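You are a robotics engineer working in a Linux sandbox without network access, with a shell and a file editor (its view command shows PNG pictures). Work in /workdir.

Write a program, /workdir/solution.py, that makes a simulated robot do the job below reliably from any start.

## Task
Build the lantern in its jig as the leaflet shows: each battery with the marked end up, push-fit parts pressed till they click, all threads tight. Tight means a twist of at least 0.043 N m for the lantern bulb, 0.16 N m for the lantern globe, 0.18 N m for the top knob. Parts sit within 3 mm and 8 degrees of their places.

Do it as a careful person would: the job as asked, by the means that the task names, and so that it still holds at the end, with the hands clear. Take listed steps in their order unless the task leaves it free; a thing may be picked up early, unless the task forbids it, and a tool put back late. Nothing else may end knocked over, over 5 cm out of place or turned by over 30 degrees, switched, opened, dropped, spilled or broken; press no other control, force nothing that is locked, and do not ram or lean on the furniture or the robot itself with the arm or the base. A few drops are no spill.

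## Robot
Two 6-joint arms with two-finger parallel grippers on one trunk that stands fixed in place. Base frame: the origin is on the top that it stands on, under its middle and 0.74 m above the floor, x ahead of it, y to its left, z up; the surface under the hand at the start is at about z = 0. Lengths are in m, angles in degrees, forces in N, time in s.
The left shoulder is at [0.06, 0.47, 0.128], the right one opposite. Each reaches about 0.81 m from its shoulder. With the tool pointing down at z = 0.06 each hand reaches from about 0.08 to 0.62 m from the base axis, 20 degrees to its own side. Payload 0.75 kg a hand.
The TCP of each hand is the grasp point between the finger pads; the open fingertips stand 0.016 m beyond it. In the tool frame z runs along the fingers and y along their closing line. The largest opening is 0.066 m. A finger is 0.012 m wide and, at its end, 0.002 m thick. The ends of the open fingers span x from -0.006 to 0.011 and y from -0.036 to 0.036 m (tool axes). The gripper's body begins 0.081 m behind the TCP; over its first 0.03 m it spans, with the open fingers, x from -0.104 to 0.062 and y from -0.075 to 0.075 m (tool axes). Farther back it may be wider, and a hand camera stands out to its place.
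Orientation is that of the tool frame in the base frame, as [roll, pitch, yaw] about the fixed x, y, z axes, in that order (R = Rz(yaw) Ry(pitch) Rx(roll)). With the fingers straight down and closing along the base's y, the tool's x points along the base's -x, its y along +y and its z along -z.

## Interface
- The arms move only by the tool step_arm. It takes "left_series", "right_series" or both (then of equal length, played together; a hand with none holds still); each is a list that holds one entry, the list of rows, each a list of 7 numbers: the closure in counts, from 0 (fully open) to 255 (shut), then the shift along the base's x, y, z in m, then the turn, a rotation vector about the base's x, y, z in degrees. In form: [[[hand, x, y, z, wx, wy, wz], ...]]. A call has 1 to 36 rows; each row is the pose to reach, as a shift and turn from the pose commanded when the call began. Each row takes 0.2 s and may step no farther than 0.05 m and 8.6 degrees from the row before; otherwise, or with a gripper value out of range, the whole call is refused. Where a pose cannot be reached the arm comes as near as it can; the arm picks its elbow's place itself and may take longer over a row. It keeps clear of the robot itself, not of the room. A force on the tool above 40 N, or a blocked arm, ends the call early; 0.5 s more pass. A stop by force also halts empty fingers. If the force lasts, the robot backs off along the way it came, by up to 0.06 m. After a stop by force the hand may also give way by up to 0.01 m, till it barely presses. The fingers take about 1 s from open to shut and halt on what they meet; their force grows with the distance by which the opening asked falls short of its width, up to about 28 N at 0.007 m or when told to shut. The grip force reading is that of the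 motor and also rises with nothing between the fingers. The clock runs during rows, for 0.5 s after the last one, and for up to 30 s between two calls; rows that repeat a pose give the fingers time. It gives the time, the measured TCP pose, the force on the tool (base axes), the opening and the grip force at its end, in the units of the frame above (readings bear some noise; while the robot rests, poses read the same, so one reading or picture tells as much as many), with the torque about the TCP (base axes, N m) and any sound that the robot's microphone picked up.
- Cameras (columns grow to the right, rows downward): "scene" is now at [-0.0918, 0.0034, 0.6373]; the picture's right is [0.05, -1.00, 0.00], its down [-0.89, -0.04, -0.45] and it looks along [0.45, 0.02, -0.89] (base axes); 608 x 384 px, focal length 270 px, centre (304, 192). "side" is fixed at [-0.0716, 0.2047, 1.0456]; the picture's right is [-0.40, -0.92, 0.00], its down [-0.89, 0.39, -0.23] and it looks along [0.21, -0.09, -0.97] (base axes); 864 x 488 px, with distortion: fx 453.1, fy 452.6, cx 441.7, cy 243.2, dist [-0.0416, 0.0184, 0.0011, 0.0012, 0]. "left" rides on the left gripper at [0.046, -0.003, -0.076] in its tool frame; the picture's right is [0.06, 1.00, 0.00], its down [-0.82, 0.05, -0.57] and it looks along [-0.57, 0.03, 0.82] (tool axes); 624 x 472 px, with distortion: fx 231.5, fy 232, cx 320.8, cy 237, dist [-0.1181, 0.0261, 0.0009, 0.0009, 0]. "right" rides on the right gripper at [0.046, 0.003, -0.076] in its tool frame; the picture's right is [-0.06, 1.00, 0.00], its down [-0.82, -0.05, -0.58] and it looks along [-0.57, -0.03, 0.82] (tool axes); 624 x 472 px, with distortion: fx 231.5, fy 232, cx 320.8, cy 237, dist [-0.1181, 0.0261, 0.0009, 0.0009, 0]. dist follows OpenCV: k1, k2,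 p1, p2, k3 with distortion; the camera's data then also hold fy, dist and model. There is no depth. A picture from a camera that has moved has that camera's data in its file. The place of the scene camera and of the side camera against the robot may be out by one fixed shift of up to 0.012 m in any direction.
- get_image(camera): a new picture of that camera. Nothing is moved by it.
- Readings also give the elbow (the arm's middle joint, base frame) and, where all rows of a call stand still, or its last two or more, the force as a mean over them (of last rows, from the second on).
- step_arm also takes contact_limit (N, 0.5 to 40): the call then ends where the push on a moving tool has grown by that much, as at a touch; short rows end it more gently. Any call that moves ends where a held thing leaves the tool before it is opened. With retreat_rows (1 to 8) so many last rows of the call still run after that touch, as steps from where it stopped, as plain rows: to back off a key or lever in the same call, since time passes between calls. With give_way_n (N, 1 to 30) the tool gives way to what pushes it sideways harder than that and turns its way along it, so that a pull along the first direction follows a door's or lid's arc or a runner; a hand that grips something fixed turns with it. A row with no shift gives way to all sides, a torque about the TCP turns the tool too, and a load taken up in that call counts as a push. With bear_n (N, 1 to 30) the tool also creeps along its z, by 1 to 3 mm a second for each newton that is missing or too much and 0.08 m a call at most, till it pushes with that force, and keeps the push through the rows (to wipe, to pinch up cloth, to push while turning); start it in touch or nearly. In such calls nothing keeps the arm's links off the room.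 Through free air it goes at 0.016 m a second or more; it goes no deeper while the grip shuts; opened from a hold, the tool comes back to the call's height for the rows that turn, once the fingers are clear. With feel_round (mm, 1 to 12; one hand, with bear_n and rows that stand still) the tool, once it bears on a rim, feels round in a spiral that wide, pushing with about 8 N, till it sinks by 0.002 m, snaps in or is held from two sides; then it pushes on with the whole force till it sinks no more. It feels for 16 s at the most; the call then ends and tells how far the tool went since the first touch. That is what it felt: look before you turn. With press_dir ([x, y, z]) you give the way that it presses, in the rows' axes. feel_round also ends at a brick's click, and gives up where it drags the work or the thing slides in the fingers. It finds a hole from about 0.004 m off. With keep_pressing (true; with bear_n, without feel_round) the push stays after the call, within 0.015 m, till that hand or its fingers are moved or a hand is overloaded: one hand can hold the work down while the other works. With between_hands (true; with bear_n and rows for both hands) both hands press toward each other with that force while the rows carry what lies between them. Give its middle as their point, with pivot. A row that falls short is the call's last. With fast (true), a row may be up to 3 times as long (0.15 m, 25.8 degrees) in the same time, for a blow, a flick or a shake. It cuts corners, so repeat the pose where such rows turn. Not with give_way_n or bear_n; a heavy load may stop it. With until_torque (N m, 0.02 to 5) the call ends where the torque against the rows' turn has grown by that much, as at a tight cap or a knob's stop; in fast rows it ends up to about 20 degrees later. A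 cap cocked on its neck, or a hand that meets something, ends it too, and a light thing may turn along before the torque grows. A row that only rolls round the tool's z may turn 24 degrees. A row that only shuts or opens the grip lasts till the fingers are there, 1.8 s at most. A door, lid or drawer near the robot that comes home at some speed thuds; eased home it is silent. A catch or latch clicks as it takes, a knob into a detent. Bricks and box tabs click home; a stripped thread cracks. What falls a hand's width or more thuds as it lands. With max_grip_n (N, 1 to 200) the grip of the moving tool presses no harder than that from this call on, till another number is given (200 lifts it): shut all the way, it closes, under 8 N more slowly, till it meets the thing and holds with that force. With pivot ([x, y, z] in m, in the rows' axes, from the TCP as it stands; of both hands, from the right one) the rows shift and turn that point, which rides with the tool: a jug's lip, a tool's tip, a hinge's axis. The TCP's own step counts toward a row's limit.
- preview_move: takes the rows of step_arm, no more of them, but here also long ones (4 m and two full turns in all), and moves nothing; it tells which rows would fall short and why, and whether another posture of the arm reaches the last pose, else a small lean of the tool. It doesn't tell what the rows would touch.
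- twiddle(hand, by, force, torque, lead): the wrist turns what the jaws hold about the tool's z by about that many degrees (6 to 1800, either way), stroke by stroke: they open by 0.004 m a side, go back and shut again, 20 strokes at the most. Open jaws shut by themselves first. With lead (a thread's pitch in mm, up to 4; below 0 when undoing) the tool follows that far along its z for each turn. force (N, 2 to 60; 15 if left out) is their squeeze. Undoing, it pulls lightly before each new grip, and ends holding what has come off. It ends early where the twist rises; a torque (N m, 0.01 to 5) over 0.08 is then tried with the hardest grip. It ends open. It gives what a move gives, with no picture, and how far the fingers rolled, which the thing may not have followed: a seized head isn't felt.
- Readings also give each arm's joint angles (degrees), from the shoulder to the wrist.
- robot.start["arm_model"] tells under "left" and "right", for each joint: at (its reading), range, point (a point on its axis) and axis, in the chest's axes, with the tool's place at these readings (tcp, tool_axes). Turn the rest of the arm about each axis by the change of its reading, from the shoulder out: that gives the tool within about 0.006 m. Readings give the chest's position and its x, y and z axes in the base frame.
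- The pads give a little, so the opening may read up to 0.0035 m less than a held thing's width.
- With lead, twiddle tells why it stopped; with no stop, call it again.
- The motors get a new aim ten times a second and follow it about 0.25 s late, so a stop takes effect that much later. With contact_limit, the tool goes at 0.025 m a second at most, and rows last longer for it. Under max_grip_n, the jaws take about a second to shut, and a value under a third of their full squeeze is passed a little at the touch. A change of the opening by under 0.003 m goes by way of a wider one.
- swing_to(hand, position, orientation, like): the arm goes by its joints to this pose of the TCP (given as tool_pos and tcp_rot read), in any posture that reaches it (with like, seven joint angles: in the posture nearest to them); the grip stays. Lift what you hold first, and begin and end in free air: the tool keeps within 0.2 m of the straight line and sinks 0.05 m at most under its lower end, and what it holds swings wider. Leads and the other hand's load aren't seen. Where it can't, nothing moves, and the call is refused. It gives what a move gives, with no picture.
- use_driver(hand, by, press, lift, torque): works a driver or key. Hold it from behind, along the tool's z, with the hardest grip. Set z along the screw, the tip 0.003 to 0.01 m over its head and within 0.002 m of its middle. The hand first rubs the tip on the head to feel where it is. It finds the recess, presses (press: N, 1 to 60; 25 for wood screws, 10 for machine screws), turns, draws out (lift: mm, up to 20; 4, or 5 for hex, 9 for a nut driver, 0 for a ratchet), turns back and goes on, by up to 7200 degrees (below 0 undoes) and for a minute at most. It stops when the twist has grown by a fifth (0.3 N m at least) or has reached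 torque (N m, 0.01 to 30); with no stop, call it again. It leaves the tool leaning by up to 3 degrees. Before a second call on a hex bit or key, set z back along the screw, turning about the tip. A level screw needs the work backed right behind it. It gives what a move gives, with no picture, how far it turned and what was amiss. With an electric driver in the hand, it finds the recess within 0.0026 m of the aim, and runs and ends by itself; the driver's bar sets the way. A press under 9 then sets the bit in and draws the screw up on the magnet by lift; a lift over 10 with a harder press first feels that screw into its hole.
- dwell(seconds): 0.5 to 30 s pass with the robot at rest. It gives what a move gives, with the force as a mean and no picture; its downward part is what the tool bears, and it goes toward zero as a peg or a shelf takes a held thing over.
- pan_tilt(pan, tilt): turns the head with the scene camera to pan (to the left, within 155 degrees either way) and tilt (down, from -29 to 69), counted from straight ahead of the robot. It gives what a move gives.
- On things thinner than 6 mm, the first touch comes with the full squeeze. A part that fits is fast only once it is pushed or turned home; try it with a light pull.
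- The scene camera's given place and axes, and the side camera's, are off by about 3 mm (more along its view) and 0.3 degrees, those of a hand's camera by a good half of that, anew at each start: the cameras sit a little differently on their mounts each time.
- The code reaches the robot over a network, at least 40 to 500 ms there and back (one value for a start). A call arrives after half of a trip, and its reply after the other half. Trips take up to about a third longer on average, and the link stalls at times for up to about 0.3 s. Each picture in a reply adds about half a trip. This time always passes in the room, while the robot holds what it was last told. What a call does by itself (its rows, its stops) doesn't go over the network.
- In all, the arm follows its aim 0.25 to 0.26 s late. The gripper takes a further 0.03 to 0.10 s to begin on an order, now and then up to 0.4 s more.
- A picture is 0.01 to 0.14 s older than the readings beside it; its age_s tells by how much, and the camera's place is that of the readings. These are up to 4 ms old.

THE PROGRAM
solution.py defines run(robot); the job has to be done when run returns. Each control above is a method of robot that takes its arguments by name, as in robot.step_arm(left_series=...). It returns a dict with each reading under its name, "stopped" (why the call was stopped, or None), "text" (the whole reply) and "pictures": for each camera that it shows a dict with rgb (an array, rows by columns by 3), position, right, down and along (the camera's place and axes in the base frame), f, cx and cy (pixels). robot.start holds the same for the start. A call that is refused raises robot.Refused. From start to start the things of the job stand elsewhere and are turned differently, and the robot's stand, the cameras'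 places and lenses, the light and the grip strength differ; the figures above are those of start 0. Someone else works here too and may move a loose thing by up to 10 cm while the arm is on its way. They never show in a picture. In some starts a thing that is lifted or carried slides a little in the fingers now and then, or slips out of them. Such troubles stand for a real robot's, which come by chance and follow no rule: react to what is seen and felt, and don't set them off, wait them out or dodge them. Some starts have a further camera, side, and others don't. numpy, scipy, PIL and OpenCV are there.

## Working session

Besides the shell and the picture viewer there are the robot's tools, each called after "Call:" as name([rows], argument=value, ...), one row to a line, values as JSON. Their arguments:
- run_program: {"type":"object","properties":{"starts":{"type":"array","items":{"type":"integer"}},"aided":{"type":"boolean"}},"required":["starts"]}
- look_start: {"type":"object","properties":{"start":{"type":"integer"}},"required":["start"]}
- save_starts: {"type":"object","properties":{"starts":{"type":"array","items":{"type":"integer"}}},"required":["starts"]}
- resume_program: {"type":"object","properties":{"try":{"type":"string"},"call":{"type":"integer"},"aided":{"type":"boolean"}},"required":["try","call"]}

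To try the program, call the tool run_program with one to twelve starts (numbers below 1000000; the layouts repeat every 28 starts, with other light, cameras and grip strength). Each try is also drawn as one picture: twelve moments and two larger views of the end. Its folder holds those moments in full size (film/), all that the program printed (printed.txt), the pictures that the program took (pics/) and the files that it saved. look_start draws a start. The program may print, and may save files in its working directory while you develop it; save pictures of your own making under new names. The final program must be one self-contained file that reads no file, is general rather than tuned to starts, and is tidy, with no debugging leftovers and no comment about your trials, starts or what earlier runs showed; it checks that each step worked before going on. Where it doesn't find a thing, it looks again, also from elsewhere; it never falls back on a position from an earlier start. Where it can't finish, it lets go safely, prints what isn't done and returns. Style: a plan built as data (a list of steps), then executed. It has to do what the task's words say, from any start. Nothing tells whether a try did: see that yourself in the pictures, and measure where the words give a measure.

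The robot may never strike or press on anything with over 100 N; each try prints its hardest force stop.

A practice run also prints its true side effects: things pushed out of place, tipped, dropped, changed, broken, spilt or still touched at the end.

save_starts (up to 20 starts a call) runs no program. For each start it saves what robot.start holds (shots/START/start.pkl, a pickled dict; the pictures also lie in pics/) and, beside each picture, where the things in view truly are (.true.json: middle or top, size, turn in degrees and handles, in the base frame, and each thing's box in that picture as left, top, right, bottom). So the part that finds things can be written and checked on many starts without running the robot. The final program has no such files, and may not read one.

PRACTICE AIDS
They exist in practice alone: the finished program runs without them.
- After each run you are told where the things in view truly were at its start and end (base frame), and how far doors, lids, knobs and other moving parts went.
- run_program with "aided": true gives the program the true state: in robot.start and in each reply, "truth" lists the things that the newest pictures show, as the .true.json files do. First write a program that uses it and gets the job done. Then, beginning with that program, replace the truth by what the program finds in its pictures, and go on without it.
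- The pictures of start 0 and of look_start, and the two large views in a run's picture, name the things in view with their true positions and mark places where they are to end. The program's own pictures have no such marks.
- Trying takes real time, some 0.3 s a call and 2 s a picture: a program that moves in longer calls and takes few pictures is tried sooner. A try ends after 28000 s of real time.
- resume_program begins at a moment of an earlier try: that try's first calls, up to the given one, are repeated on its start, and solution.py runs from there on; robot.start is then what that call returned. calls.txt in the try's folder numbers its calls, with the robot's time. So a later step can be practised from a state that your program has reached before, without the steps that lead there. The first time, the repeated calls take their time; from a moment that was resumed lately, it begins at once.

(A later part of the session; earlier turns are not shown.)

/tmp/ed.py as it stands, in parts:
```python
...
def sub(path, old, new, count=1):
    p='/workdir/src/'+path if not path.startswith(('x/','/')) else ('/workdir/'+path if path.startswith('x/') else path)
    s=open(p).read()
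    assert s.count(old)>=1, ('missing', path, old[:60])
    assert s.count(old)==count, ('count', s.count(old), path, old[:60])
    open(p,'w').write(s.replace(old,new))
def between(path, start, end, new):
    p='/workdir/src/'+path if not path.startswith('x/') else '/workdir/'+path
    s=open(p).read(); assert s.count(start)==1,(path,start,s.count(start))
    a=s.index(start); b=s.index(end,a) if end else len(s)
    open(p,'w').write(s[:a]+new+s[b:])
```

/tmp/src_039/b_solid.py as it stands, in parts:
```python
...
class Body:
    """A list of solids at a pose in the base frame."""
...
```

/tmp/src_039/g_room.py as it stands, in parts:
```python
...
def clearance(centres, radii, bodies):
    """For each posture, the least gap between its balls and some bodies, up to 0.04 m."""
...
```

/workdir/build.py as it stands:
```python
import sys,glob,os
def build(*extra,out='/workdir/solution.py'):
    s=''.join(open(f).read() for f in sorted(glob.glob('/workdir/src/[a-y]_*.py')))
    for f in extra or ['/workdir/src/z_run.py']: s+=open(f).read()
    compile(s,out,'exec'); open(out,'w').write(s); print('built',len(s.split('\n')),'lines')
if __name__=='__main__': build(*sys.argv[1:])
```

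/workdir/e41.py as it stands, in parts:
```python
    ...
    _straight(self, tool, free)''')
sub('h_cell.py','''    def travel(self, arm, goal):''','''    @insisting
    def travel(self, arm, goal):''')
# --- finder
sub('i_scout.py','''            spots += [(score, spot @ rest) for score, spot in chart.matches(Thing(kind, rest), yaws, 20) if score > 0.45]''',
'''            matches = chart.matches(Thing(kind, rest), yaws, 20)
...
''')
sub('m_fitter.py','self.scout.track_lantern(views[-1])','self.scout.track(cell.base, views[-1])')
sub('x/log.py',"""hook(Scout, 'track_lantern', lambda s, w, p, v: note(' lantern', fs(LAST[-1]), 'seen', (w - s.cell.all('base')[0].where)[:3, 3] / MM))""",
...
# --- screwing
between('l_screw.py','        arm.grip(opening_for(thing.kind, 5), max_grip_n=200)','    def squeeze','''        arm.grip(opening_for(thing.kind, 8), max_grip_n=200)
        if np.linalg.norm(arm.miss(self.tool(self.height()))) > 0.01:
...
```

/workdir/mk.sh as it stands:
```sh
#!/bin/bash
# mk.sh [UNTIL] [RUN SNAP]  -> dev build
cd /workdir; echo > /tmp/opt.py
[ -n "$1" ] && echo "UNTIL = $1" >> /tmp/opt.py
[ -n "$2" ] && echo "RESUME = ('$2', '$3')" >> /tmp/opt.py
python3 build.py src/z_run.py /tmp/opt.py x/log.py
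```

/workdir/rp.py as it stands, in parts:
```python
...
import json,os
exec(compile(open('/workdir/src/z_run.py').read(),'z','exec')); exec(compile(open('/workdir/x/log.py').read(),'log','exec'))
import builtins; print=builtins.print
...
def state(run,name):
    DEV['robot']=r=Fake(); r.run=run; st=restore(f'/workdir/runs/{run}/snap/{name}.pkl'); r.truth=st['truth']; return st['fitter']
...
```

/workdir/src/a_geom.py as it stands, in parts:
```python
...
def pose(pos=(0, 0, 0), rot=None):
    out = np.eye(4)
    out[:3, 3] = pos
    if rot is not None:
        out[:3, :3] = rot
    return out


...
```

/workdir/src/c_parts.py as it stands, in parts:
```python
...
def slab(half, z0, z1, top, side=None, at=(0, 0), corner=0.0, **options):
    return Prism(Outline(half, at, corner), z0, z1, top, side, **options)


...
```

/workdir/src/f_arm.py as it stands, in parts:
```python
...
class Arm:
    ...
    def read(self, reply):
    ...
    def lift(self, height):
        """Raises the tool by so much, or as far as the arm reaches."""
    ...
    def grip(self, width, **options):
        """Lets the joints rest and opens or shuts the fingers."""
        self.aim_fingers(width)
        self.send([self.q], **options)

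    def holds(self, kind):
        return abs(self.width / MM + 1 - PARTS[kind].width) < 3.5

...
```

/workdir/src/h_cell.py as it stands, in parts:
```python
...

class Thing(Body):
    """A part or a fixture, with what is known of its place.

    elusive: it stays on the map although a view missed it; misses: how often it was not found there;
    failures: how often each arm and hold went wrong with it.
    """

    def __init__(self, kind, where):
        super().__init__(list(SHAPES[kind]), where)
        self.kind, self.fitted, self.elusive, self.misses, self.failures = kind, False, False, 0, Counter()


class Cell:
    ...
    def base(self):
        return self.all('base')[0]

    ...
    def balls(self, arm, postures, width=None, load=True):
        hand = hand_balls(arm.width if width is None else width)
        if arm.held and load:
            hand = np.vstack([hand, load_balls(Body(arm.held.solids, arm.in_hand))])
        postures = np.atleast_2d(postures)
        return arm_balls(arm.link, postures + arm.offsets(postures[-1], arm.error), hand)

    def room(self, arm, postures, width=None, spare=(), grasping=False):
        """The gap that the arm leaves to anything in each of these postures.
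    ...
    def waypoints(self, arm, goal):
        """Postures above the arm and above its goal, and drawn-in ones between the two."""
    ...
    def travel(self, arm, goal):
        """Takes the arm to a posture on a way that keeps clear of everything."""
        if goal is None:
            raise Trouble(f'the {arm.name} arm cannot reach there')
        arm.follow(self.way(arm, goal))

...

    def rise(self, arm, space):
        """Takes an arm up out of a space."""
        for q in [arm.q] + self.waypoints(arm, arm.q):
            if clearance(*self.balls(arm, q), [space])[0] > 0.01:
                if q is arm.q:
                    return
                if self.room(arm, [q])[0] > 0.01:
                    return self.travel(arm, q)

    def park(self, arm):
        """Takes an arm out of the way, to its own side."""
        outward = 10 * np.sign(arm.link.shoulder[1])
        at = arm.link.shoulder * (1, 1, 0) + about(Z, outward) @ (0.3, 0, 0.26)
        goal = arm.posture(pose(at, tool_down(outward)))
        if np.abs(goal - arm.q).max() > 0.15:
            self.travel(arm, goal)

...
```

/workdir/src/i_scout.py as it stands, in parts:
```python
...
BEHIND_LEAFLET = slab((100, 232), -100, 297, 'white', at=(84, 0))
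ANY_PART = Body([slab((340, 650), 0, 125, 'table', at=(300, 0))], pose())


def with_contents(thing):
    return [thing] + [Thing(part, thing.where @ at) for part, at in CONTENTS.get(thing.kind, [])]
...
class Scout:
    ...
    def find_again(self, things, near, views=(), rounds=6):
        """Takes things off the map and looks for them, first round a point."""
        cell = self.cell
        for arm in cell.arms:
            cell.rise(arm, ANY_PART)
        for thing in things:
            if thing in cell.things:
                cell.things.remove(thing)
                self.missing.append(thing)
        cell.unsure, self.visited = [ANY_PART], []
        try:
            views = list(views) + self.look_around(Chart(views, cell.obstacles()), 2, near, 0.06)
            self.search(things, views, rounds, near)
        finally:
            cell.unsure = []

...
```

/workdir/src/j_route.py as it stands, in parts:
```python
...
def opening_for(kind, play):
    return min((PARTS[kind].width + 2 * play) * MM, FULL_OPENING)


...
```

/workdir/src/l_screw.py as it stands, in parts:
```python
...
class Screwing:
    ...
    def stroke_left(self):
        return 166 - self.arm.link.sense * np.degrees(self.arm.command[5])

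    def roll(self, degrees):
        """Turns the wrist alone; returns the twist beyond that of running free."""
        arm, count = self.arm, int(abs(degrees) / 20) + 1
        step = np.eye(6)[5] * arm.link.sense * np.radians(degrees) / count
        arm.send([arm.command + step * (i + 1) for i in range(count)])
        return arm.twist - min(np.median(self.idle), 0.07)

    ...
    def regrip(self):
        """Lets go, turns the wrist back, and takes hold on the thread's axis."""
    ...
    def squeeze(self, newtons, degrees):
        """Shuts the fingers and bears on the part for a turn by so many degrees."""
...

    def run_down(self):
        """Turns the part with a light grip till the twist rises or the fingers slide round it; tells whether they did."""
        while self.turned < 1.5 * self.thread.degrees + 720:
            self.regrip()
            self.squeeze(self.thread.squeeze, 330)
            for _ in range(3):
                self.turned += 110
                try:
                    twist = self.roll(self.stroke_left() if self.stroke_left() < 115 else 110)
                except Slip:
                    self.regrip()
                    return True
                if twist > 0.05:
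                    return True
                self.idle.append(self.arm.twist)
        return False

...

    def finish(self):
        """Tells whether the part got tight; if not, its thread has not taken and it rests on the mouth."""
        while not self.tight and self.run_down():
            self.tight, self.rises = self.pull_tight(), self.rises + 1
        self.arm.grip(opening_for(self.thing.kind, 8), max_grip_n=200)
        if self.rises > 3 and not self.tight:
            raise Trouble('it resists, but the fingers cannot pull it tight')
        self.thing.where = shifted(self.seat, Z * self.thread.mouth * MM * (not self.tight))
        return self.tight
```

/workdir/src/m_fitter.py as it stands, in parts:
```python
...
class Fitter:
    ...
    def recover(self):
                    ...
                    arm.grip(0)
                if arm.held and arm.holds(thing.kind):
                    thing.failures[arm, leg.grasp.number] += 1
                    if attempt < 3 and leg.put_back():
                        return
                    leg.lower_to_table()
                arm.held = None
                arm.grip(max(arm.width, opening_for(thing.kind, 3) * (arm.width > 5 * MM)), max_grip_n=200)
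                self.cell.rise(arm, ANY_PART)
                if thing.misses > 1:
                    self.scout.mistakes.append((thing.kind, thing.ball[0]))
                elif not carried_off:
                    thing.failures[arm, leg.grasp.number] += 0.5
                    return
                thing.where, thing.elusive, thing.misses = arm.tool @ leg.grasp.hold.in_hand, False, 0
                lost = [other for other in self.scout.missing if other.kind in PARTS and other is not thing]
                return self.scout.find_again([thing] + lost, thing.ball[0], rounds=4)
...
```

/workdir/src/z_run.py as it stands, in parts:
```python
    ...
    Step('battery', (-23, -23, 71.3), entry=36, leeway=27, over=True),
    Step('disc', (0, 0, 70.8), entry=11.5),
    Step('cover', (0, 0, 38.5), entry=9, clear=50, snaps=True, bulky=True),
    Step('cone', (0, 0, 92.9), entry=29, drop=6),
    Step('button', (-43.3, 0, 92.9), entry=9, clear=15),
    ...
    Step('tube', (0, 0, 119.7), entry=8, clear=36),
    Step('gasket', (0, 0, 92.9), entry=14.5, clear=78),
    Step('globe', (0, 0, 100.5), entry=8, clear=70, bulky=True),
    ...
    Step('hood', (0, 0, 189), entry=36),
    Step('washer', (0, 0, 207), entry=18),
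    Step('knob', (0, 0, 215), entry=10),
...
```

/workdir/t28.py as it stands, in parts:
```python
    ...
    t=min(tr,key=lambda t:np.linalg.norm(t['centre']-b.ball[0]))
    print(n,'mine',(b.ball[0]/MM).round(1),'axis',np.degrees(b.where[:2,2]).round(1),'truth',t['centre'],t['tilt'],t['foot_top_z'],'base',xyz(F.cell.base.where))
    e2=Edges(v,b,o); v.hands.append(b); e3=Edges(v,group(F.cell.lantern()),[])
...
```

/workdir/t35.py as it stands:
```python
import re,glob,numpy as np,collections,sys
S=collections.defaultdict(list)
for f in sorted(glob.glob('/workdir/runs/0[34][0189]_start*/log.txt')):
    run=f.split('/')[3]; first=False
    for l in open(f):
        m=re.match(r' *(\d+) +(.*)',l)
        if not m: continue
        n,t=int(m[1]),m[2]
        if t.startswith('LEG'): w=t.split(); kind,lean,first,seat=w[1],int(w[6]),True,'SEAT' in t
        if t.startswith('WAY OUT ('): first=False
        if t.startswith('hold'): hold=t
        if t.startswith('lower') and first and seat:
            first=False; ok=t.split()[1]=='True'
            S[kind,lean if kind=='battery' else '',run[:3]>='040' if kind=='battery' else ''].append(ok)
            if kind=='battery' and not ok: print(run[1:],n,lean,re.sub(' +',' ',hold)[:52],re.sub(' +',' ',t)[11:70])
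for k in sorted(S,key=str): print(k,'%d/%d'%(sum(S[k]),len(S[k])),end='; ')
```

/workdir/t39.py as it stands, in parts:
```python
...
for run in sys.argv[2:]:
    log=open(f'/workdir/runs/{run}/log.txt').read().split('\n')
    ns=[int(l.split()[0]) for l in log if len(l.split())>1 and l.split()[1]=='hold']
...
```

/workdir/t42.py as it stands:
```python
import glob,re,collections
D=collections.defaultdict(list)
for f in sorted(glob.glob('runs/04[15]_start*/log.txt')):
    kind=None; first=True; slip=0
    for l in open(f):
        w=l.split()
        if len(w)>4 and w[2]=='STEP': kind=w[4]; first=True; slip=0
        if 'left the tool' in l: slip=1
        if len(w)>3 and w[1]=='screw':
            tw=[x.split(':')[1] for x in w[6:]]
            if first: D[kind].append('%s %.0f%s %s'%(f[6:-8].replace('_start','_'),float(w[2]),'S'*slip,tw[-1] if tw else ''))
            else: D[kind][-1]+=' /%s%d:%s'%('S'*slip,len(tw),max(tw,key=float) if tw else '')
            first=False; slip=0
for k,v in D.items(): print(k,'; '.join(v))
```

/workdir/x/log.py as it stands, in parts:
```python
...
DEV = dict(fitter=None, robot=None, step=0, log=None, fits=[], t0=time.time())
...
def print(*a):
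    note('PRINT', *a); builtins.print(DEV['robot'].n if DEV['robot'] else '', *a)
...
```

```bash
cd /workdir; python3 - <<'E'
from ed import *
between('l_screw.py','    def run_down(self):','    def finish(self):','''    def back_off(self):
        """After a slip, takes the hand up and away, so that the lantern stands by itself."""
        if self.arm.holds(self.thing.kind):
            self.arm.grip(opening_for(self.thing.kind, 4), max_grip_n=200)
        self.arm.lift((self.part.top - self.part.tips + 15) * MM)

    def run_down(self):
        """Turns the part with a light grip till the twist rises or the fingers slide round it; tells whether they did."""
        while self.turned < 1.5 * self.thread.degrees + 720:
            self.regrip()
            self.squeeze(self.thread.squeeze, 330)
            while self.stroke_left() > 5:
                step = min(self.stroke_left(), 112 if self.turned < self.thread.degrees - 210 else 19)
                self.turned += step
                try:
                    twist = self.roll(step)
                except Slip:
                    self.back_off()
                    self.regrip()
                    return True
                if twist > 0.05:
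                    return True
                self.idle.append(self.arm.twist)
        return False

    def pull_tight(self):
        """Turns on in small steps with the hardest grip; tells whether the part got tight."""
        twists = []
        if self.stroke_left() < 90:
            self.regrip()
        self.squeeze(200, 0)
        try:
            while self.stroke_left() > 4 and (len(twists) < 8 or max(twists[-8:]) > 0.05):
                twists.append(self.roll(4))
                if twists[-1] > 1.25 * self.thread.torque + 0.04:
                    return True
        except Slip:
            self.back_off()
        return sum(twist > self.thread.torque + 0.02 for twist in twists) >= 3

''')
between('h_cell.py','    def rise(self, arm, space):','    def park(self','''    def rise(self, arm):
        """Takes an arm up, clear of the things and of any that may stand on the table unseen."""
        for q in [arm.q] + self.waypoints(arm, arm.q):
            if min(clearance(*self.balls(arm, q), [ANY_PART])[0], self.room(arm, [q])[0]) > 0.01:
                return None if q is arm.q else self.travel(arm, q)

''')
sub('i_scout.py',"ANY_PART = Body([slab((340, 650), 0, 125, 'table', at=(300, 0))], pose())\n","")
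sub('h_cell.py',"class Thing(Body):","ANY_PART = Body([slab((340, 650), 0, 125, 'table', at=(300, 0))], pose())\n\n\nclass Thing(Body):")
sub('i_scout.py','cell.rise(arm, ANY_PART)','cell.rise(arm)')
sub('m_fitter.py','self.cell.rise(arm, ANY_PART)','self.cell.rise(arm)')
sub('z_run.py',"entry=11.5),","entry=11.5, leeway=6),")
sub('z_run.py',"entry=29, drop=6),","entry=29, drop=6, leeway=16),")
sub('z_run.py',"entry=14.5, clear=78),","entry=14.5, clear=78, leeway=11),")
sub('z_run.py',"207), entry=18),","207), entry=18, leeway=11),")
E
./lg.sh 045_start37 696 740 150 | grep -v "sighted\|aligned" | head -14; ./lg.sh 045_start41 146 165 150 | head -8; python3 t35.py 045 2>&1 | tail -16 | cut -c1-150
```

```text
 704 hold [-0.2 -0.1 0.1] [0 -0.1 0.2] a0.84/136 a0.84/136 a0.42/145 a0.30/144 w 37.2
 705 >> stopped in row 9 (left hand): the held thing left the tool; the commanded pose is now the measured one
 705 PRINT hood: the left hand lost its hold
 707 FIND ['hood'] [406.8 303.1 243.1]
 709 look_at [406 305 0] left
 711 look_at [472 281 0] left
 711 best hood [434 367 -1] t0 y-121 0.97 cpu 2
 711 LEG hood left hold 0 lean 0 cost 1.0 [434 367 -1] t0 y-121 -> SEAT cpu 0
 721 hold [-1.5 -0.1 0.1] [-0.1 0.1 0.4] a0.83/137 a0.78/145 a0.44/145 a0.26/144 w 37.2
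 726 hold [-1.5 0 0.1] [-0.1 0.1 0.4] a0.83/137 a0.83/137 a0.44/146 a0.23/144 w 37.2
 726 base [0 0 0][0 0 0] a0.00/0 seen [0 0 0]
 732 lower True [-0.7 0.9 0.1] lags -0.2:4N -0.8:3N -2.4:2N -0.7:1N 1.5:2N 
 735 base [0.2 0.2 -0][0 0 -0] a0.81/57 seen [-0.4 0.5 -1.1]
 735 confirm True [-0.2 0.8 0.9][-0.2 -0.1 -0] a0.96/132
 148 hold [-0.5 -0.1 -0] [0 0.7 0.1] a0.74/64 a0.73/64 a0.39/67 a0.26/72 w 31.5
 149 >> stopped in row 11 (left hand): the held thing left the tool; the commanded pose is now the measured one
 149 PRINT battery: the left hand lost its hold
 152 FIND ['battery'] [149.2 203.9 137.9]
 154 look_at [148 203 0] left
 156 look_at [172 137 0] left
 156 best battery [68 189 15] t90 y32 0.78 cpu 4
 156 LEG battery left hold 15 lean 60 cost 3.9 [68 189 15] t90 y32 -> [140 60 61] t180 y165 cpu 10
38_start1 215 -38 hold [ 0.4 -0.1 0.7] [-3. 0.3 -2.6] a0.79/68 a0.81/7  [ 1.6 0.4 35.4] lags 0.7:4N 5.5:12N 7.7:18N 
38_start7 158 45 hold [-0.2 -0.8 -0.2] [-0.2 -1.5 0.2] a0.79/68 a0.60  [ 0.6 -0.6 33.7] lags 0.9:5N 5.7:10N 8.0:12N 
39_start13 234 -38 hold [-0.2 -0.3 -1. ] [ 0.2 -2.8 0.2] a0.86/70 w 31.  [ 0.4 0.3 33.8] lags 0.8:2N 5.2:6N 7.2:16N 
39_start9 261 -38 hold [-1.1 1.3 0.1] [-2.1 -1. -1.6] a0.84/71 a0.84/7  [ 0.8 -0.4 33.8] lags 0.4:5N 4.9:13N 7.0:17N 
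40_start14 107 0 hold [ 0.4 -0.5 3.1] [-1.1 -1.9 -0. ] a0.79/57 a0.82  [ 3.1 -2.4 32.4] lags -0.9:8N 3.8:10N 5.6:12N 7.2:16N 
40_start14 224 -38 hold [-0.1 -1.2 -0.6] [ 1.4 -1.6 1. ] a0.85/80 w 32.  [-0.2 0.5 32.5] lags -0.5:1N 13.0:20N 
40_start16 139 0 hold [-1.1 -0.3 0.3] [-1.9 -2.7 -0. ] a0.83/59 a0.75  [ 2.7 -2.7 33.1] lags 2.4:4N 3.7:12N 5.7:15N 7.9:16N 
40_start17 109 0 hold [-0.5 0.2 0.2] [-0.8 -2.9 -0.2] a0.81/63 a0.84/  [ 4.8 -3.3 30.6] lags 1.1:8N 5.0:13N 6.0:15N 7.6:12N 
40_start20 102 0 hold [0.4 0.3 0.4] [1.8 2.7 0. ] a0.82/52 a0.83/53 a  [ 0.5 -0.2 34.2] lags 0.8:6N 5.0:16N 7.2:18N 
40_start4 114 0 hold [-0.4 -0.4 1.8] [-1.4 -3.4 -0. ] a0.84/56 a0.84  [ 5.4 -4.7 30.2] lags -0.4:10N 11.1:18N 
41_start24 106 0 hold [-0.3 0.6 1.2] [-1.1 -2.6 -0. ] a0.84/62 a0.75/  [ 3.1 -2.2 33. ] lags 0.4:10N 4.3:13N 6.3:16N 
41_start24 192 15 hold [-1.1 0.4 0.7] [-1.5 -1.8 0.4] a0.72/47 a0.62/4  [ 1. -1. 34.7] lags 0.3:3N 5.3:7N 7.5:11N 
41_start25 105 0 hold [-1.1 -0. 0.8] [-1.1 -2.1 0.3] a0.71/55 a0.75/5  [ 3.4 -2.3 32.9] lags -0.3:11N 4.1:11N 6.0:12N 8.1:13N 
41_start27 110 0 hold [-0.6 0.4 0.8] [-1.1 -3.6 -0.1] a0.78/58 a0.79/  [ 4.5 -4.1 32.4] lags 0.7:10N 14.2:19N 
41_start4 107 0 hold [-1.2 -0.2 1.8] [-2.1 -3.2 0.3] a0.77/59 a0.78/  [ 2.8 -2.6 33. ] lags 1.3:12N 5.5:15N 7.8:16N 
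('bar', '', '') 92/116; ('battery', -15, True) 1/1; ('battery', -38, False) 4/7; ('battery', -38, True) 5/6; ('battery', -45, True) 6/6; ('battery', 0
```

```bash
cd /workdir; timeout 300 python3 mock2.py 041_start22 18 19 9 2>&1 | tail -3 | cut -c1-250; ./mk.sh
```

```text
  31  lower True [0.1 0.  4.9] lags -0.2:0N 0.1:0N -0.1:0N 
  90  screw 2182.419696928468 True idle 0.040 165:-0.00 112:-0.00 112:-0.00 106:0.00 112:0.00 112:0.00 106:0.00 112:0.00 112:0.00 106:0.00 112:0.00 112:0.00 106:0.00 112:0.00 112:0.00 106:0.00 112:0.00 112:0.00 19:0.00 19:0.00 19:0.00 19:0.00 19:0.00
  92  screw 2182.419696928468 True idle 0.040 4:0.50
built 2549 lines
```

Call:
run_program(starts=[44,45,47,49,69,59,28,30,46], aided=true)

```text
start 44: the program ran to its end; ended at 1311 s after 942 calls; force stops 0; side effects: none; picture: runs/047_start44/film.png
truly, at the start (base frame, m): large battery middle [0.265, 0.252, 0.031], turned 44.0 degrees; large battery middle [0.098, 0.258, 0.031], turned -147.0 degrees; large battery middle [0.481, 0.176, 0.031], turned 159.0 degrees; large battery middle [0.341, 0.316, 0.031], turned -173.0 degrees; contact disc middle [0.225, 0.408, 0.008], turned -127.0 degrees; reflector cone middle [0.207, 0.081, 0.014], turned 95.0 degrees; diffuser tube middle [0.479, 0.077, 0.024], turned -30.0 degrees; globe gasket middle [0.14, -0.044, 0.004], turned 39.0 degrees; lantern hood middle [0.493, 0.436, 0.009], turned -163.0 degrees; sealing washer middle [0.232, -0.071, 0.004], turned 77.0 degrees; battery cover middle [0.434, 0.286, 0.045], turned -89.0 degrees; switch button middle [0.124, -0.12, 0.008], turned -36.0 degrees; lantern bulb middle [0.256, -0.001, 0.019], turned -95.0 degrees; lantern globe middle [0.306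, -0.09, 0.062], turned -178.0 degrees; guard bar middle [0.406, -0.061, 0.058], turned -89.0 degrees; guard bar middle [0.406, -0.106, 0.058], turned -89.0 degrees
truly, at the end (base frame, m): large battery middle [0.322, 0.138, 0.041], turned 31.0 degrees; large battery middle [0.368, 0.138, 0.041], turned 98.0 degrees; large battery middle [0.322, 0.093, 0.041], turned -57.0 degrees; large battery middle [0.367, 0.093, 0.041], turned 151.0 degrees; contact disc middle [0.344, 0.116, 0.079], turned 156.0 degrees; reflector cone middle [0.344, 0.115, 0.107], turned 116.0 degrees; diffuser tube middle [0.344, 0.115, 0.144], turned -14.0 degrees; globe gasket middle [0.344, 0.115, 0.097], turned 82.0 degrees; lantern hood middle [0.345, 0.115, 0.198], turned 90.0 degrees; sealing washer middle [0.345, 0.115, 0.211], turned 97.0 degrees; battery cover middle [0.345, 0.115, 0.084], turned -90.0 degrees; switch button middle [0.302, 0.115, 0.101], turned 35.0 degrees; lantern bulb middle [0.345, 0.115, 0.135], turned 159.0 degrees; lantern globe middle [0.345, 0.115, 0.163], turned -126.0 degrees; guard bar middle [0.302, 0.072, 0.145], turned -89.0 degrees; guard bar middle [0.301, 0.158, 0.145], turned -91.0 degrees
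942 steps done 20 clock 1311 real 2085 cpu 197

start 45: the program ran to its end; ended at 1345 s after 890 calls; force stops 0; side effects: none; picture: runs/047_start45/film.png
truly, at the start (base frame, m): large battery middle [0.183, 0.193, 0.031], turned -80.0 degrees; large battery middle [0.234, 0.3, 0.031], turned -134.0 degrees; large battery middle [0.441, 0.111, 0.031], turned -18.0 degrees; large battery middle [0.314, 0.337, 0.031], turned 129.0 degrees; contact disc middle [0.28, 0.448, 0.008], turned -141.0 degrees; reflector cone middle [0.145, 0.064, 0.014], turned -101.0 degrees; diffuser tube middle [0.488, -0.189, 0.024], turned 97.0 degrees; globe gasket middle [0.146, -0.129, 0.004], turned -142.0 degrees; lantern hood middle [0.434, 0.411, 0.009], turned 20.0 degrees; sealing washer middle [0.148, 0.14, 0.004], turned -77.0 degrees; battery cover middle [0.409, 0.265, 0.045], turned -89.0 degrees; switch button middle [0.255, 0.021, 0.008], turned 98.0 degrees; lantern bulb middle [0.341, -0.213, 0.019], turned 162.0 degrees; lantern globe middle [0.282, -0.136, 0.062], turned -56.0 degrees; guard bar middle [0.421, -0.066, 0.058], turned -90.0 degrees; guard bar middle [0.421, -0.111, 0.058], turned -90.0 degrees
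truly, at the end (base frame, m): large battery middle [0.368, 0.138, 0.041], turned -18.0 degrees; large battery middle [0.322, 0.138, 0.041], turned -146.0 degrees; large battery middle [0.368, 0.092, 0.041], turned -24.0 degrees; large battery middle [0.322, 0.092, 0.041], turned -31.0 degrees; contact disc middle [0.345, 0.115, 0.079], turned 111.0 degrees; reflector cone middle [0.344, 0.115, 0.107], turned -74.0 degrees; diffuser tube middle [0.344, 0.115, 0.144], turned 68.0 degrees; globe gasket middle [0.344, 0.115, 0.097], turned -101.0 degrees; lantern hood middle [0.345, 0.115, 0.198], turned -90.0 degrees; sealing washer middle [0.345, 0.115, 0.211], turned -65.0 degrees; battery cover middle [0.345, 0.115, 0.084], turned -90.0 degrees; switch button middle [0.302, 0.115, 0.101], turned 69.0 degrees; lantern bulb middle [0.345, 0.115, 0.135], turned 41.0 degrees; lantern globe middle [0.345, 0.115, 0.163], turned 2.0 degrees; guard bar middle [0.302, 0.072, 0.145], turned -90.0 degrees; guard bar middle [0.302, 0.158, 0.145], turned -75.0 degrees
890 steps done 20 clock 1345 real 2001 cpu 174

start 47: the program ran to its end; ended at 1497 s after 986 calls; force stops 0; side effects: none; picture: runs/047_start47/film.png
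truly, at the start (base frame, m): large battery middle [0.155, 0.149, 0.031], turned 58.0 degrees; large battery middle [0.175, 0.336, 0.031], turned 119.0 degrees; large battery middle [0.257, 0.255, 0.031], turned 127.0 degrees; large battery middle [0.572, 0.412, 0.031], turned -45.0 degrees; contact disc middle [0.276, 0.377, 0.008], turned -117.0 degrees; reflector cone middle [0.45, -0.168, 0.014], turned 68.0 degrees; diffuser tube middle [0.462, 0.101, 0.024], turned 55.0 degrees; globe gasket middle [0.308, -0.177, 0.004], turned 94.0 degrees; lantern hood middle [0.451, 0.433, 0.009], turned -82.0 degrees; sealing washer middle [0.264, -0.278, 0.004], turned -168.0 degrees; battery cover middle [0.438, 0.285, 0.045], turned -18.0 degrees; switch button middle [0.2, -0.081, 0.008], turned -19.0 degrees; lantern bulb middle [0.085, 0.041, 0.019], turned 178.0 degrees; lantern globe middle [0.114, -0.142, 0.062], turned 119.0 degrees; guard bar middle [0.385, -0.084, 0.058], turned -91.0 degrees; guard bar middle [0.384, -0.129, 0.058], turned -91.0 degrees
truly, at the end (base frame, m): large battery middle [0.322, 0.138, 0.041], turned 87.0 degrees; large battery middle [0.322, 0.092, 0.041], turned 53.0 degrees; large battery middle [0.368, 0.092, 0.041], turned 135.0 degrees; large battery middle [0.367, 0.138, 0.041], turned 169.0 degrees; contact disc middle [0.345, 0.116, 0.079], turned 152.0 degrees; reflector cone middle [0.344, 0.116, 0.107], turned 0.0 degrees; diffuser tube middle [0.344, 0.115, 0.144], turned 88.0 degrees; globe gasket middle [0.344, 0.115, 0.097], turned 117.0 degrees; lantern hood middle [0.344, 0.115, 0.198], turned -90.0 degrees; sealing washer middle [0.344, 0.115, 0.211], turned -30.0 degrees; battery cover middle [0.345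, 0.115, 0.084], turned -90.0 degrees; switch button middle [0.302, 0.115, 0.101], turned 44.0 degrees; lantern bulb middle [0.345, 0.115, 0.135], turned 58.0 degrees; lantern globe middle [0.345, 0.115, 0.163], turned 159.0 degrees; guard bar middle [0.302, 0.072, 0.145], turned -91.0 degrees; guard bar middle [0.301, 0.158, 0.145], turned -90.0 degrees
986 steps done 20 clock 1497 real 2179 cpu 189

start 49: the program ran to its end; ended at 1235 s after 845 calls; force stops 0; side effects: none; picture: runs/047_start49/film.png
truly, at the start (base frame, m): large battery middle [0.303, 0.24, 0.031], turned -43.0 degrees; large battery middle [0.186, 0.365, 0.031], turned 14.0 degrees; large battery middle [0.466, 0.092, 0.031], turned -76.0 degrees; large battery middle [0.339, 0.331, 0.031], turned -59.0 degrees; contact disc middle [0.347, 0.485, 0.008], turned 120.0 degrees; reflector cone middle [0.459, 0.017, 0.014], turned -87.0 degrees; diffuser tube middle [0.586, -0.238, 0.024], turned -142.0 degrees; globe gasket middle [0.1, -0.185, 0.004], turned 2.0 degrees; lantern hood middle [0.508, 0.443, 0.009], turned 38.0 degrees; sealing washer middle [0.236, 0.017, 0.004], turned -162.0 degrees; battery cover middle [0.44, 0.28, 0.045], turned -90.0 degrees; switch button middle [0.331, -0.241, 0.008], turned -90.0 degrees; lantern bulb middle [0.213, -0.132, 0.019], turned -42.0 degrees; lantern globe middle [0.064, 0.1, 0.062], turned -41.0 degrees; guard bar middle [0.385, -0.03, 0.058], turned -84.0 degrees; guard bar middle [0.389, -0.074, 0.058], turned -84.0 degrees
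truly, at the end (base frame, m): large battery middle [0.367, 0.138, 0.041], turned -61.0 degrees; large battery middle [0.322, 0.093, 0.041], turned 147.0 degrees; large battery middle [0.368, 0.092, 0.041], turned -82.0 degrees; large battery middle [0.321, 0.138, 0.041], turned -81.0 degrees; contact disc middle [0.345, 0.116, 0.079], turned 8.0 degrees; reflector cone middle [0.345, 0.116, 0.107], turned -26.0 degrees; diffuser tube middle [0.345, 0.116, 0.144], turned -79.0 degrees; globe gasket middle [0.344, 0.116, 0.097], turned 66.0 degrees; lantern hood middle [0.345, 0.115, 0.198], turned -91.0 degrees; sealing washer middle [0.345, 0.115, 0.211], turned -23.0 degrees; battery cover middle [0.345, 0.115, 0.084], turned -90.0 degrees; switch button middle [0.302, 0.115, 0.101], turned -11.0 degrees; lantern bulb middle [0.345, 0.115, 0.135], turned 180.0 degrees; lantern globe middle [0.345, 0.115, 0.163], turned -154.0 degrees; guard bar middle [0.302, 0.072, 0.145], turned -90.0 degrees; guard bar middle [0.302, 0.158, 0.145], turned -76.0 degrees
845 steps done 20 clock 1235 real 1895 cpu 184

start 69: the program ran to its end; ended at 1464 s after 1033 calls; force stops 0; side effects: none; picture: runs/047_start69/film.png
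truly, at the start (base frame, m): large battery middle [0.216, 0.096, 0.031], turned -177.0 degrees; large battery middle [0.223, 0.287, 0.031], turned -114.0 degrees; large battery middle [0.305, 0.245, 0.031], turned 117.0 degrees; large battery middle [0.219, 0.399, 0.031], turned -44.0 degrees; contact disc middle [0.306, 0.414, 0.008], turned -81.0 degrees; reflector cone middle [0.432, -0.173, 0.014], turned 34.0 degrees; diffuser tube middle [0.5, -0.165, 0.024], turned 32.0 degrees; globe gasket middle [0.224, -0.175, 0.004], turned 69.0 degrees; lantern hood middle [0.437, 0.438, 0.009], turned 179.0 degrees; sealing washer middle [0.242, -0.077, 0.004], turned -143.0 degrees; battery cover middle [0.423, 0.282, 0.045], turned 0.0 degrees; switch button middle [0.18, -0.021, 0.008], turned -151.0 degrees; lantern bulb middle [0.403, -0.239, 0.019], turned 105.0 degrees; lantern globe middle [0.277, -0.261, 0.062], turned 179.0 degrees; guard bar middle [0.318, -0.048, 0.058], turned -95.0 degrees; guard bar middle [0.315, -0.093, 0.058], turned -95.0 degrees
truly, at the end (base frame, m): large battery middle [0.322, 0.092, 0.041], turned -113.0 degrees; large battery middle [0.368, 0.138, 0.041], turned 45.0 degrees; large battery middle [0.368, 0.092, 0.041], turned -62.0 degrees; contact disc middle [0.345, 0.115, 0.079], turned -170.0 degrees; reflector cone middle [0.345, 0.115, 0.107], turned 89.0 degrees; diffuser tube middle [0.345, 0.115, 0.144], turned -46.0 degrees; globe gasket middle [0.345, 0.115, 0.097], turned 63.0 degrees; lantern hood middle [0.345, 0.116, 0.198], turned 89.0 degrees; sealing washer middle [0.345, 0.116, 0.211], turned -47.0 degrees; battery cover middle [0.345, 0.115, 0.084], turned -90.0 degrees; switch button middle [0.302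, 0.115, 0.101], turned -76.0 degrees; lantern bulb middle [0.345, 0.115, 0.135], turned -150.0 degrees; lantern globe middle [0.345, 0.115, 0.163], turned -106.0 degrees; guard bar middle [0.302, 0.072, 0.145], turned -90.0 degrees; guard bar middle [0.302, 0.158, 0.145], turned -75.0 degrees; guard bar middle [0.388, 0.072, 0.145], turned -135.0 degrees
524 gasket: the gasket cannot be set down as it lies in the hand
1033 steps done 20 clock 1464 real 2096 cpu 207

start 59: the program ran to its end; ended at 1580 s after 981 calls; force stops 0; side effects: none; picture: runs/047_start59/film.png
truly, at the start (base frame, m): large battery middle [0.21, 0.232, 0.031], turned -51.0 degrees; large battery middle [0.182, 0.416, 0.031], turned -66.0 degrees; large battery middle [0.405, 0.185, 0.031], turned 161.0 degrees; large battery middle [0.18, 0.297, 0.031], turned -101.0 degrees; contact disc middle [0.1, 0.121, 0.008], turned 175.0 degrees; reflector cone middle [0.42, 0.106, 0.014], turned -31.0 degrees; diffuser tube middle [0.283, -0.305, 0.024], turned -80.0 degrees; globe gasket middle [0.264, -0.065, 0.004], turned 55.0 degrees; lantern hood middle [0.493, 0.43, 0.009], turned -31.0 degrees; sealing washer middle [0.1, 0.023, 0.004], turned -91.0 degrees; battery cover middle [0.304, 0.339, 0.045], turned -91.0 degrees; switch button middle [0.327, -0.249, 0.008], turned -11.0 degrees; lantern bulb middle [0.455, 0.027, 0.019], turned -134.0 degrees; lantern globe middle [0.157, -0.125, 0.062], turned -90.0 degrees; guard bar middle [0.376, -0.063, 0.058], turned -91.0 degrees; guard bar middle [0.376, -0.108, 0.058], turned -91.0 degrees
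truly, at the end (base frame, m): large battery middle [0.318, 0.138, 0.041], turned -30.0 degrees; large battery middle [0.271, 0.092, 0.041], turned 168.0 degrees; large battery middle [0.272, 0.139, 0.041], turned 141.0 degrees; large battery middle [0.318, 0.092, 0.041], turned -105.0 degrees; contact disc middle [0.295, 0.115, 0.079], turned 134.0 degrees; reflector cone middle [0.295, 0.115, 0.107], turned -98.0 degrees; diffuser tube middle [0.295, 0.115, 0.144], turned 64.0 degrees; globe gasket middle [0.295, 0.116, 0.097], turned 158.0 degrees; lantern hood middle [0.294, 0.115, 0.198], turned -90.0 degrees; sealing washer middle [0.294, 0.115, 0.211], turned -158.0 degrees; battery cover middle [0.295, 0.115, 0.084], turned -90.0 degrees; switch button middle [0.252, 0.115, 0.101], turned 39.0 degrees; lantern bulb middle [0.295, 0.115, 0.135], turned 41.0 degrees; lantern globe middle [0.295, 0.115, 0.163], turned -57.0 degrees; guard bar middle [0.251, 0.158, 0.145], turned -93.0 degrees; guard bar middle [0.337, 0.159, 0.145], turned -75.0 degrees
174 battery: the left hand lost its hold
981 steps done 20 clock 1580 real 2306 cpu 267

start 28: the program ran to its end; ended at 1617 s after 904 calls; force stops 0; side effects: none; picture: runs/047_start28/film.png
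truly, at the start (base frame, m): large battery middle [0.203, -0.061, 0.031], turned 83.0 degrees; large battery middle [0.096, 0.149, 0.031], turned 46.0 degrees; large battery middle [0.169, 0.167, 0.031], turned 113.0 degrees; large battery middle [0.277, 0.288, 0.031], turned -63.0 degrees; contact disc middle [0.083, 0.28, 0.008], turned 47.0 degrees; reflector cone middle [0.231, -0.199, 0.014], turned 151.0 degrees; diffuser tube middle [0.41, 0.03, 0.024], turned -138.0 degrees; globe gasket middle [0.407, 0.17, 0.004], turned 115.0 degrees; lantern hood middle [0.311, 0.433, 0.009], turned 146.0 degrees; sealing washer middle [0.259, -0.008, 0.004], turned -105.0 degrees; battery cover middle [0.39, 0.28, 0.045], turned -90.0 degrees; switch button middle [0.258, -0.12, 0.008], turned 47.0 degrees; lantern bulb middle [0.299, -0.277, 0.019], turned 102.0 degrees; lantern globe middle [0.153, 0.065, 0.062], turned 131.0 degrees; guard bar middle [0.323, -0.049, 0.058], turned -79.0 degrees; guard bar middle [0.331, -0.094, 0.058], turned -79.0 degrees
truly, at the end (base frame, m): large battery middle [0.318, 0.093, 0.041], turned 113.0 degrees; large battery middle [0.271, 0.093, 0.041], turned 90.0 degrees; large battery middle [0.318, 0.139, 0.041], turned -76.0 degrees; large battery middle [0.272, 0.139, 0.041], turned -91.0 degrees; contact disc middle [0.295, 0.116, 0.079], turned 16.0 degrees; reflector cone middle [0.294, 0.116, 0.107], turned 150.0 degrees; diffuser tube middle [0.295, 0.116, 0.144], turned -138.0 degrees; globe gasket middle [0.294, 0.116, 0.097], turned -125.0 degrees; lantern hood middle [0.295, 0.116, 0.198], turned 90.0 degrees; sealing washer middle [0.295, 0.116, 0.211], turned 19.0 degrees; battery cover middle [0.295,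 0.116, 0.084], turned -90.0 degrees; switch button middle [0.252, 0.115, 0.101], turned 97.0 degrees; lantern bulb middle [0.295, 0.116, 0.135], turned -110.0 degrees; lantern globe middle [0.295, 0.116, 0.163], turned 149.0 degrees; guard bar middle [0.252, 0.072, 0.145], turned -75.0 degrees; guard bar middle [0.251, 0.158, 0.145], turned -75.0 degrees
904 steps done 20 clock 1617 real 2366 cpu 252

start 30: the program ran to its end; ended at 1348 s after 955 calls; force stops 0; side effects: none; picture: runs/047_start30/film.png
truly, at the start (base frame, m): large battery middle [0.253, -0.043, 0.031], turned -126.0 degrees; large battery middle [0.244, 0.324, 0.031], turned 152.0 degrees; large battery middle [0.471, 0.042, 0.031], turned -5.0 degrees; large battery middle [0.497, 0.392, 0.031], turned 76.0 degrees; contact disc middle [0.225, 0.452, 0.008], turned 5.0 degrees; reflector cone middle [0.483, -0.185, 0.014], turned -145.0 degrees; diffuser tube middle [0.307, -0.127, 0.024], turned -1.0 degrees; globe gasket middle [0.185, 0.217, 0.004], turned 59.0 degrees; lantern hood middle [0.368, 0.437, 0.009], turned -76.0 degrees; sealing washer middle [0.19, -0.254, 0.004], turned 66.0 degrees; battery cover middle [0.358, 0.266, 0.045], turned -83.0 degrees; switch button middle [0.224, 0.044, 0.008], turned -9.0 degrees; lantern bulb middle [0.17, 0.149, 0.019], turned 68.0 degrees; lantern globe middle [0.093, -0.041, 0.062], turned 177.0 degrees; guard bar middle [0.398, -0.047, 0.058], turned -100.0 degrees; guard bar middle [0.39, -0.091, 0.058], turned -100.0 degrees
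truly, at the end (base frame, m): large battery middle [0.322, 0.138, 0.041], turned -115.0 degrees; large battery middle [0.368, 0.092, 0.041], turned 138.0 degrees; large battery middle [0.368, 0.138, 0.041], turned 148.0 degrees; large battery middle [0.322, 0.093, 0.041], turned -146.0 degrees; contact disc middle [0.345, 0.116, 0.079], turned -98.0 degrees; reflector cone middle [0.344, 0.115, 0.107], turned -85.0 degrees; diffuser tube middle [0.344, 0.115, 0.144], turned 15.0 degrees; globe gasket middle [0.344, 0.116, 0.097], turned 92.0 degrees; lantern hood middle [0.344, 0.115, 0.198], turned -90.0 degrees; sealing washer middle [0.344, 0.115, 0.211], turned 118.0 degrees; battery cover middle [0.345, 0.115, 0.084], turned -90.0 degrees; switch button middle [0.302, 0.115, 0.101], turned 141.0 degrees; lantern bulb middle [0.345, 0.115, 0.135], turned -102.0 degrees; lantern globe middle [0.345, 0.115, 0.163], turned 156.0 degrees; guard bar middle [0.302, 0.072, 0.145], turned -90.0 degrees; guard bar middle [0.302, 0.158, 0.145], turned -91.0 degrees
190 battery: the left arm cannot reach there
955 steps done 20 clock 1348 real 2046 cpu 192

start 46: the program ran to its end; ended at 1330 s after 835 calls; force stops 0; side effects: none; picture: runs/047_start46/film.png
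truly, at the start (base frame, m): large battery middle [0.304, 0.276, 0.031], turned -2.0 degrees; large battery middle [0.279, 0.383, 0.031], turned -168.0 degrees; large battery middle [0.272, -0.118, 0.031], turned -68.0 degrees; large battery middle [0.192, 0.347, 0.031], turned -137.0 degrees; contact disc middle [0.145, 0.181, 0.008], turned 9.0 degrees; reflector cone middle [0.54, -0.246, 0.014], turned -51.0 degrees; diffuser tube middle [0.24, -0.282, 0.024], turned -34.0 degrees; globe gasket middle [0.196, 0.074, 0.004], turned 177.0 degrees; lantern hood middle [0.52, 0.425, 0.009], turned -114.0 degrees; sealing washer middle [0.344, -0.04, 0.004], turned 173.0 degrees; battery cover middle [0.434, 0.262, 0.045], turned -82.0 degrees; switch button middle [0.249, -0.167, 0.008], turned 152.0 degrees; lantern bulb middle [0.297, -0.011, 0.019], turned -16.0 degrees; lantern globe middle [0.115, -0.022, 0.062], turned 111.0 degrees; guard bar middle [0.415, -0.06, 0.058], turned -90.0 degrees; guard bar middle [0.415, -0.105, 0.058], turned -90.0 degrees
truly, at the end (base frame, m): large battery middle [0.368, 0.092, 0.041], turned -23.0 degrees; large battery middle [0.321, 0.138, 0.041], turned 157.0 degrees; large battery middle [0.322, 0.093, 0.041], turned 8.0 degrees; large battery middle [0.368, 0.139, 0.041], turned -152.0 degrees; contact disc middle [0.345, 0.116, 0.079], turned -9.0 degrees; reflector cone middle [0.345, 0.116, 0.107], turned 7.0 degrees; diffuser tube middle [0.345, 0.116, 0.144], turned 86.0 degrees; globe gasket middle [0.344, 0.116, 0.097], turned -151.0 degrees; lantern hood middle [0.345, 0.115, 0.198], turned 90.0 degrees; sealing washer middle [0.345, 0.116, 0.211], turned -136.0 degrees; battery cover middle [0.345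, 0.115, 0.084], turned -90.0 degrees; switch button middle [0.302, 0.115, 0.101], turned -148.0 degrees; lantern bulb middle [0.345, 0.115, 0.135], turned 175.0 degrees; lantern globe middle [0.345, 0.115, 0.163], turned 61.0 degrees; guard bar middle [0.302, 0.072, 0.145], turned -90.0 degrees; guard bar middle [0.302, 0.158, 0.145], turned -75.0 degrees
835 steps done 20 clock 1330 real 2003 cpu 202
```

```bash
cd /workdir; cat > t43.py <<'E'
from rp import *
import re,glob
for run in sys.argv[1:]:
    log=open(f'runs/{run}/log.txt').read()
    F=state(run,'step04'); tr=DEV['robot'].truth; b=F.cell.base.where[:3,3]
    bs=sorted((int(t['centre'][0]>b[0]),int(t['centre'][1]>b[1]),round(t['centre'][2]*1000),round(t['tilt']),np.round(np.array(t['foot_top_z'])*1000).astype(int).tolist()) for t in tr if t['name']=='large battery' and np.linalg.norm(np.array(t['centre'])[:2]-b[:2])<.05)
    snd=collections.Counter(x.strip() for m in re.findall(r'heard: ([^|\n]*)',log) for x in m.split(','))
    print(run[1:].replace('_start','_'),[(x[0],x[1],x[2],x[3]) for x in bs],dict(snd),'press' if ' press' in log else '')
E
sed -i '2s/.*/import re,glob,collections/' t43.py; python3 t43.py $(ls runs | grep 047_); sed -i 's/04\[15\]_start/047_start/' t42.py; python3 t42.py
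```

```text
47_28 [(0, 0, 41, 180), (0, 1, 41, 0), (1, 0, 41, 0), (1, 1, 41, 180)] {'snap': 7} 
47_30 [(0, 0, 41, 180), (0, 1, 41, 0), (1, 0, 41, 0), (1, 1, 41, 180)] {'snap': 7} 
47_44 [(0, 0, 41, 180), (0, 1, 41, 0), (1, 0, 41, 0), (1, 1, 41, 180)] {'snap': 7} 
47_45 [(0, 0, 41, 180), (0, 1, 41, 0), (1, 0, 41, 0), (1, 1, 41, 180)] {'snap': 7} 
47_46 [(0, 0, 41, 180), (0, 1, 41, 0), (1, 0, 41, 0), (1, 1, 41, 180)] {'snap': 7} 
47_47 [(0, 0, 41, 180), (0, 1, 41, 0), (1, 0, 41, 0), (1, 1, 41, 180)] {'snap': 7} 
47_49 [(0, 0, 41, 180), (0, 1, 41, 0), (1, 0, 41, 0), (1, 1, 41, 180)] {'snap': 7} 
47_59 [(0, 0, 41, 180), (0, 1, 41, 0), (1, 0, 41, 0), (1, 1, 41, 180)] {'snap': 7} 
47_69 [(0, 0, 41, 180), (0, 1, 41, 0), (1, 0, 41, 0), (1, 1, 41, 180)] {'snap': 7} 
bulb 47_28 894 0.07 /3:0.18; 47_30 893 0.09 /1:0.13; 47_44 914 0.28 /1:0.32; 47_45 889 0.12 /2:0.23; 47_46 895 0.28 /1:0.30; 47_47 906 0.25 /1:0.29; 47_49 905 0.23 /1:0.17; 47_59 735 0.06 /8:0.04 /7:0.10 /2:0.11; 47_69 904 0.31 /1:0.30
globe 47_28 735 0.06 /4:0.29; 47_30 488 0.06 /8:0.05 /14:0.10 /4:0.28; 47_44 385 0.06 /14:0.09 /9:0.14 /2:0.27; 47_45 749 0.06 /3:0.25; 47_46 736 0.16 /3:0.25; 47_47 748 0.10 /2:0.27; 47_49 734 0.26 /1:0.30; 47_59 701 0.15 /3:0.29; 47_69 708 0.15 /2:0.28
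knob 47_28 2154 0.07 /4:0.29; 47_30 2174 0.08 /3:0.27; 47_44 2156 0.14 /4:0.30; 47_45 2169 0.11 /3:0.28; 47_46 2155 0.09 /5:0.30; 47_47 2166 0.05 /6:0.29; 47_49 2166 0.15 /3:0.30; 47_59 1046 0.07 /8:0.04 /15:0.18 /4:0.29; 47_69 611 0.07 /13:0.07 /17:0.12 /4:0.32
```

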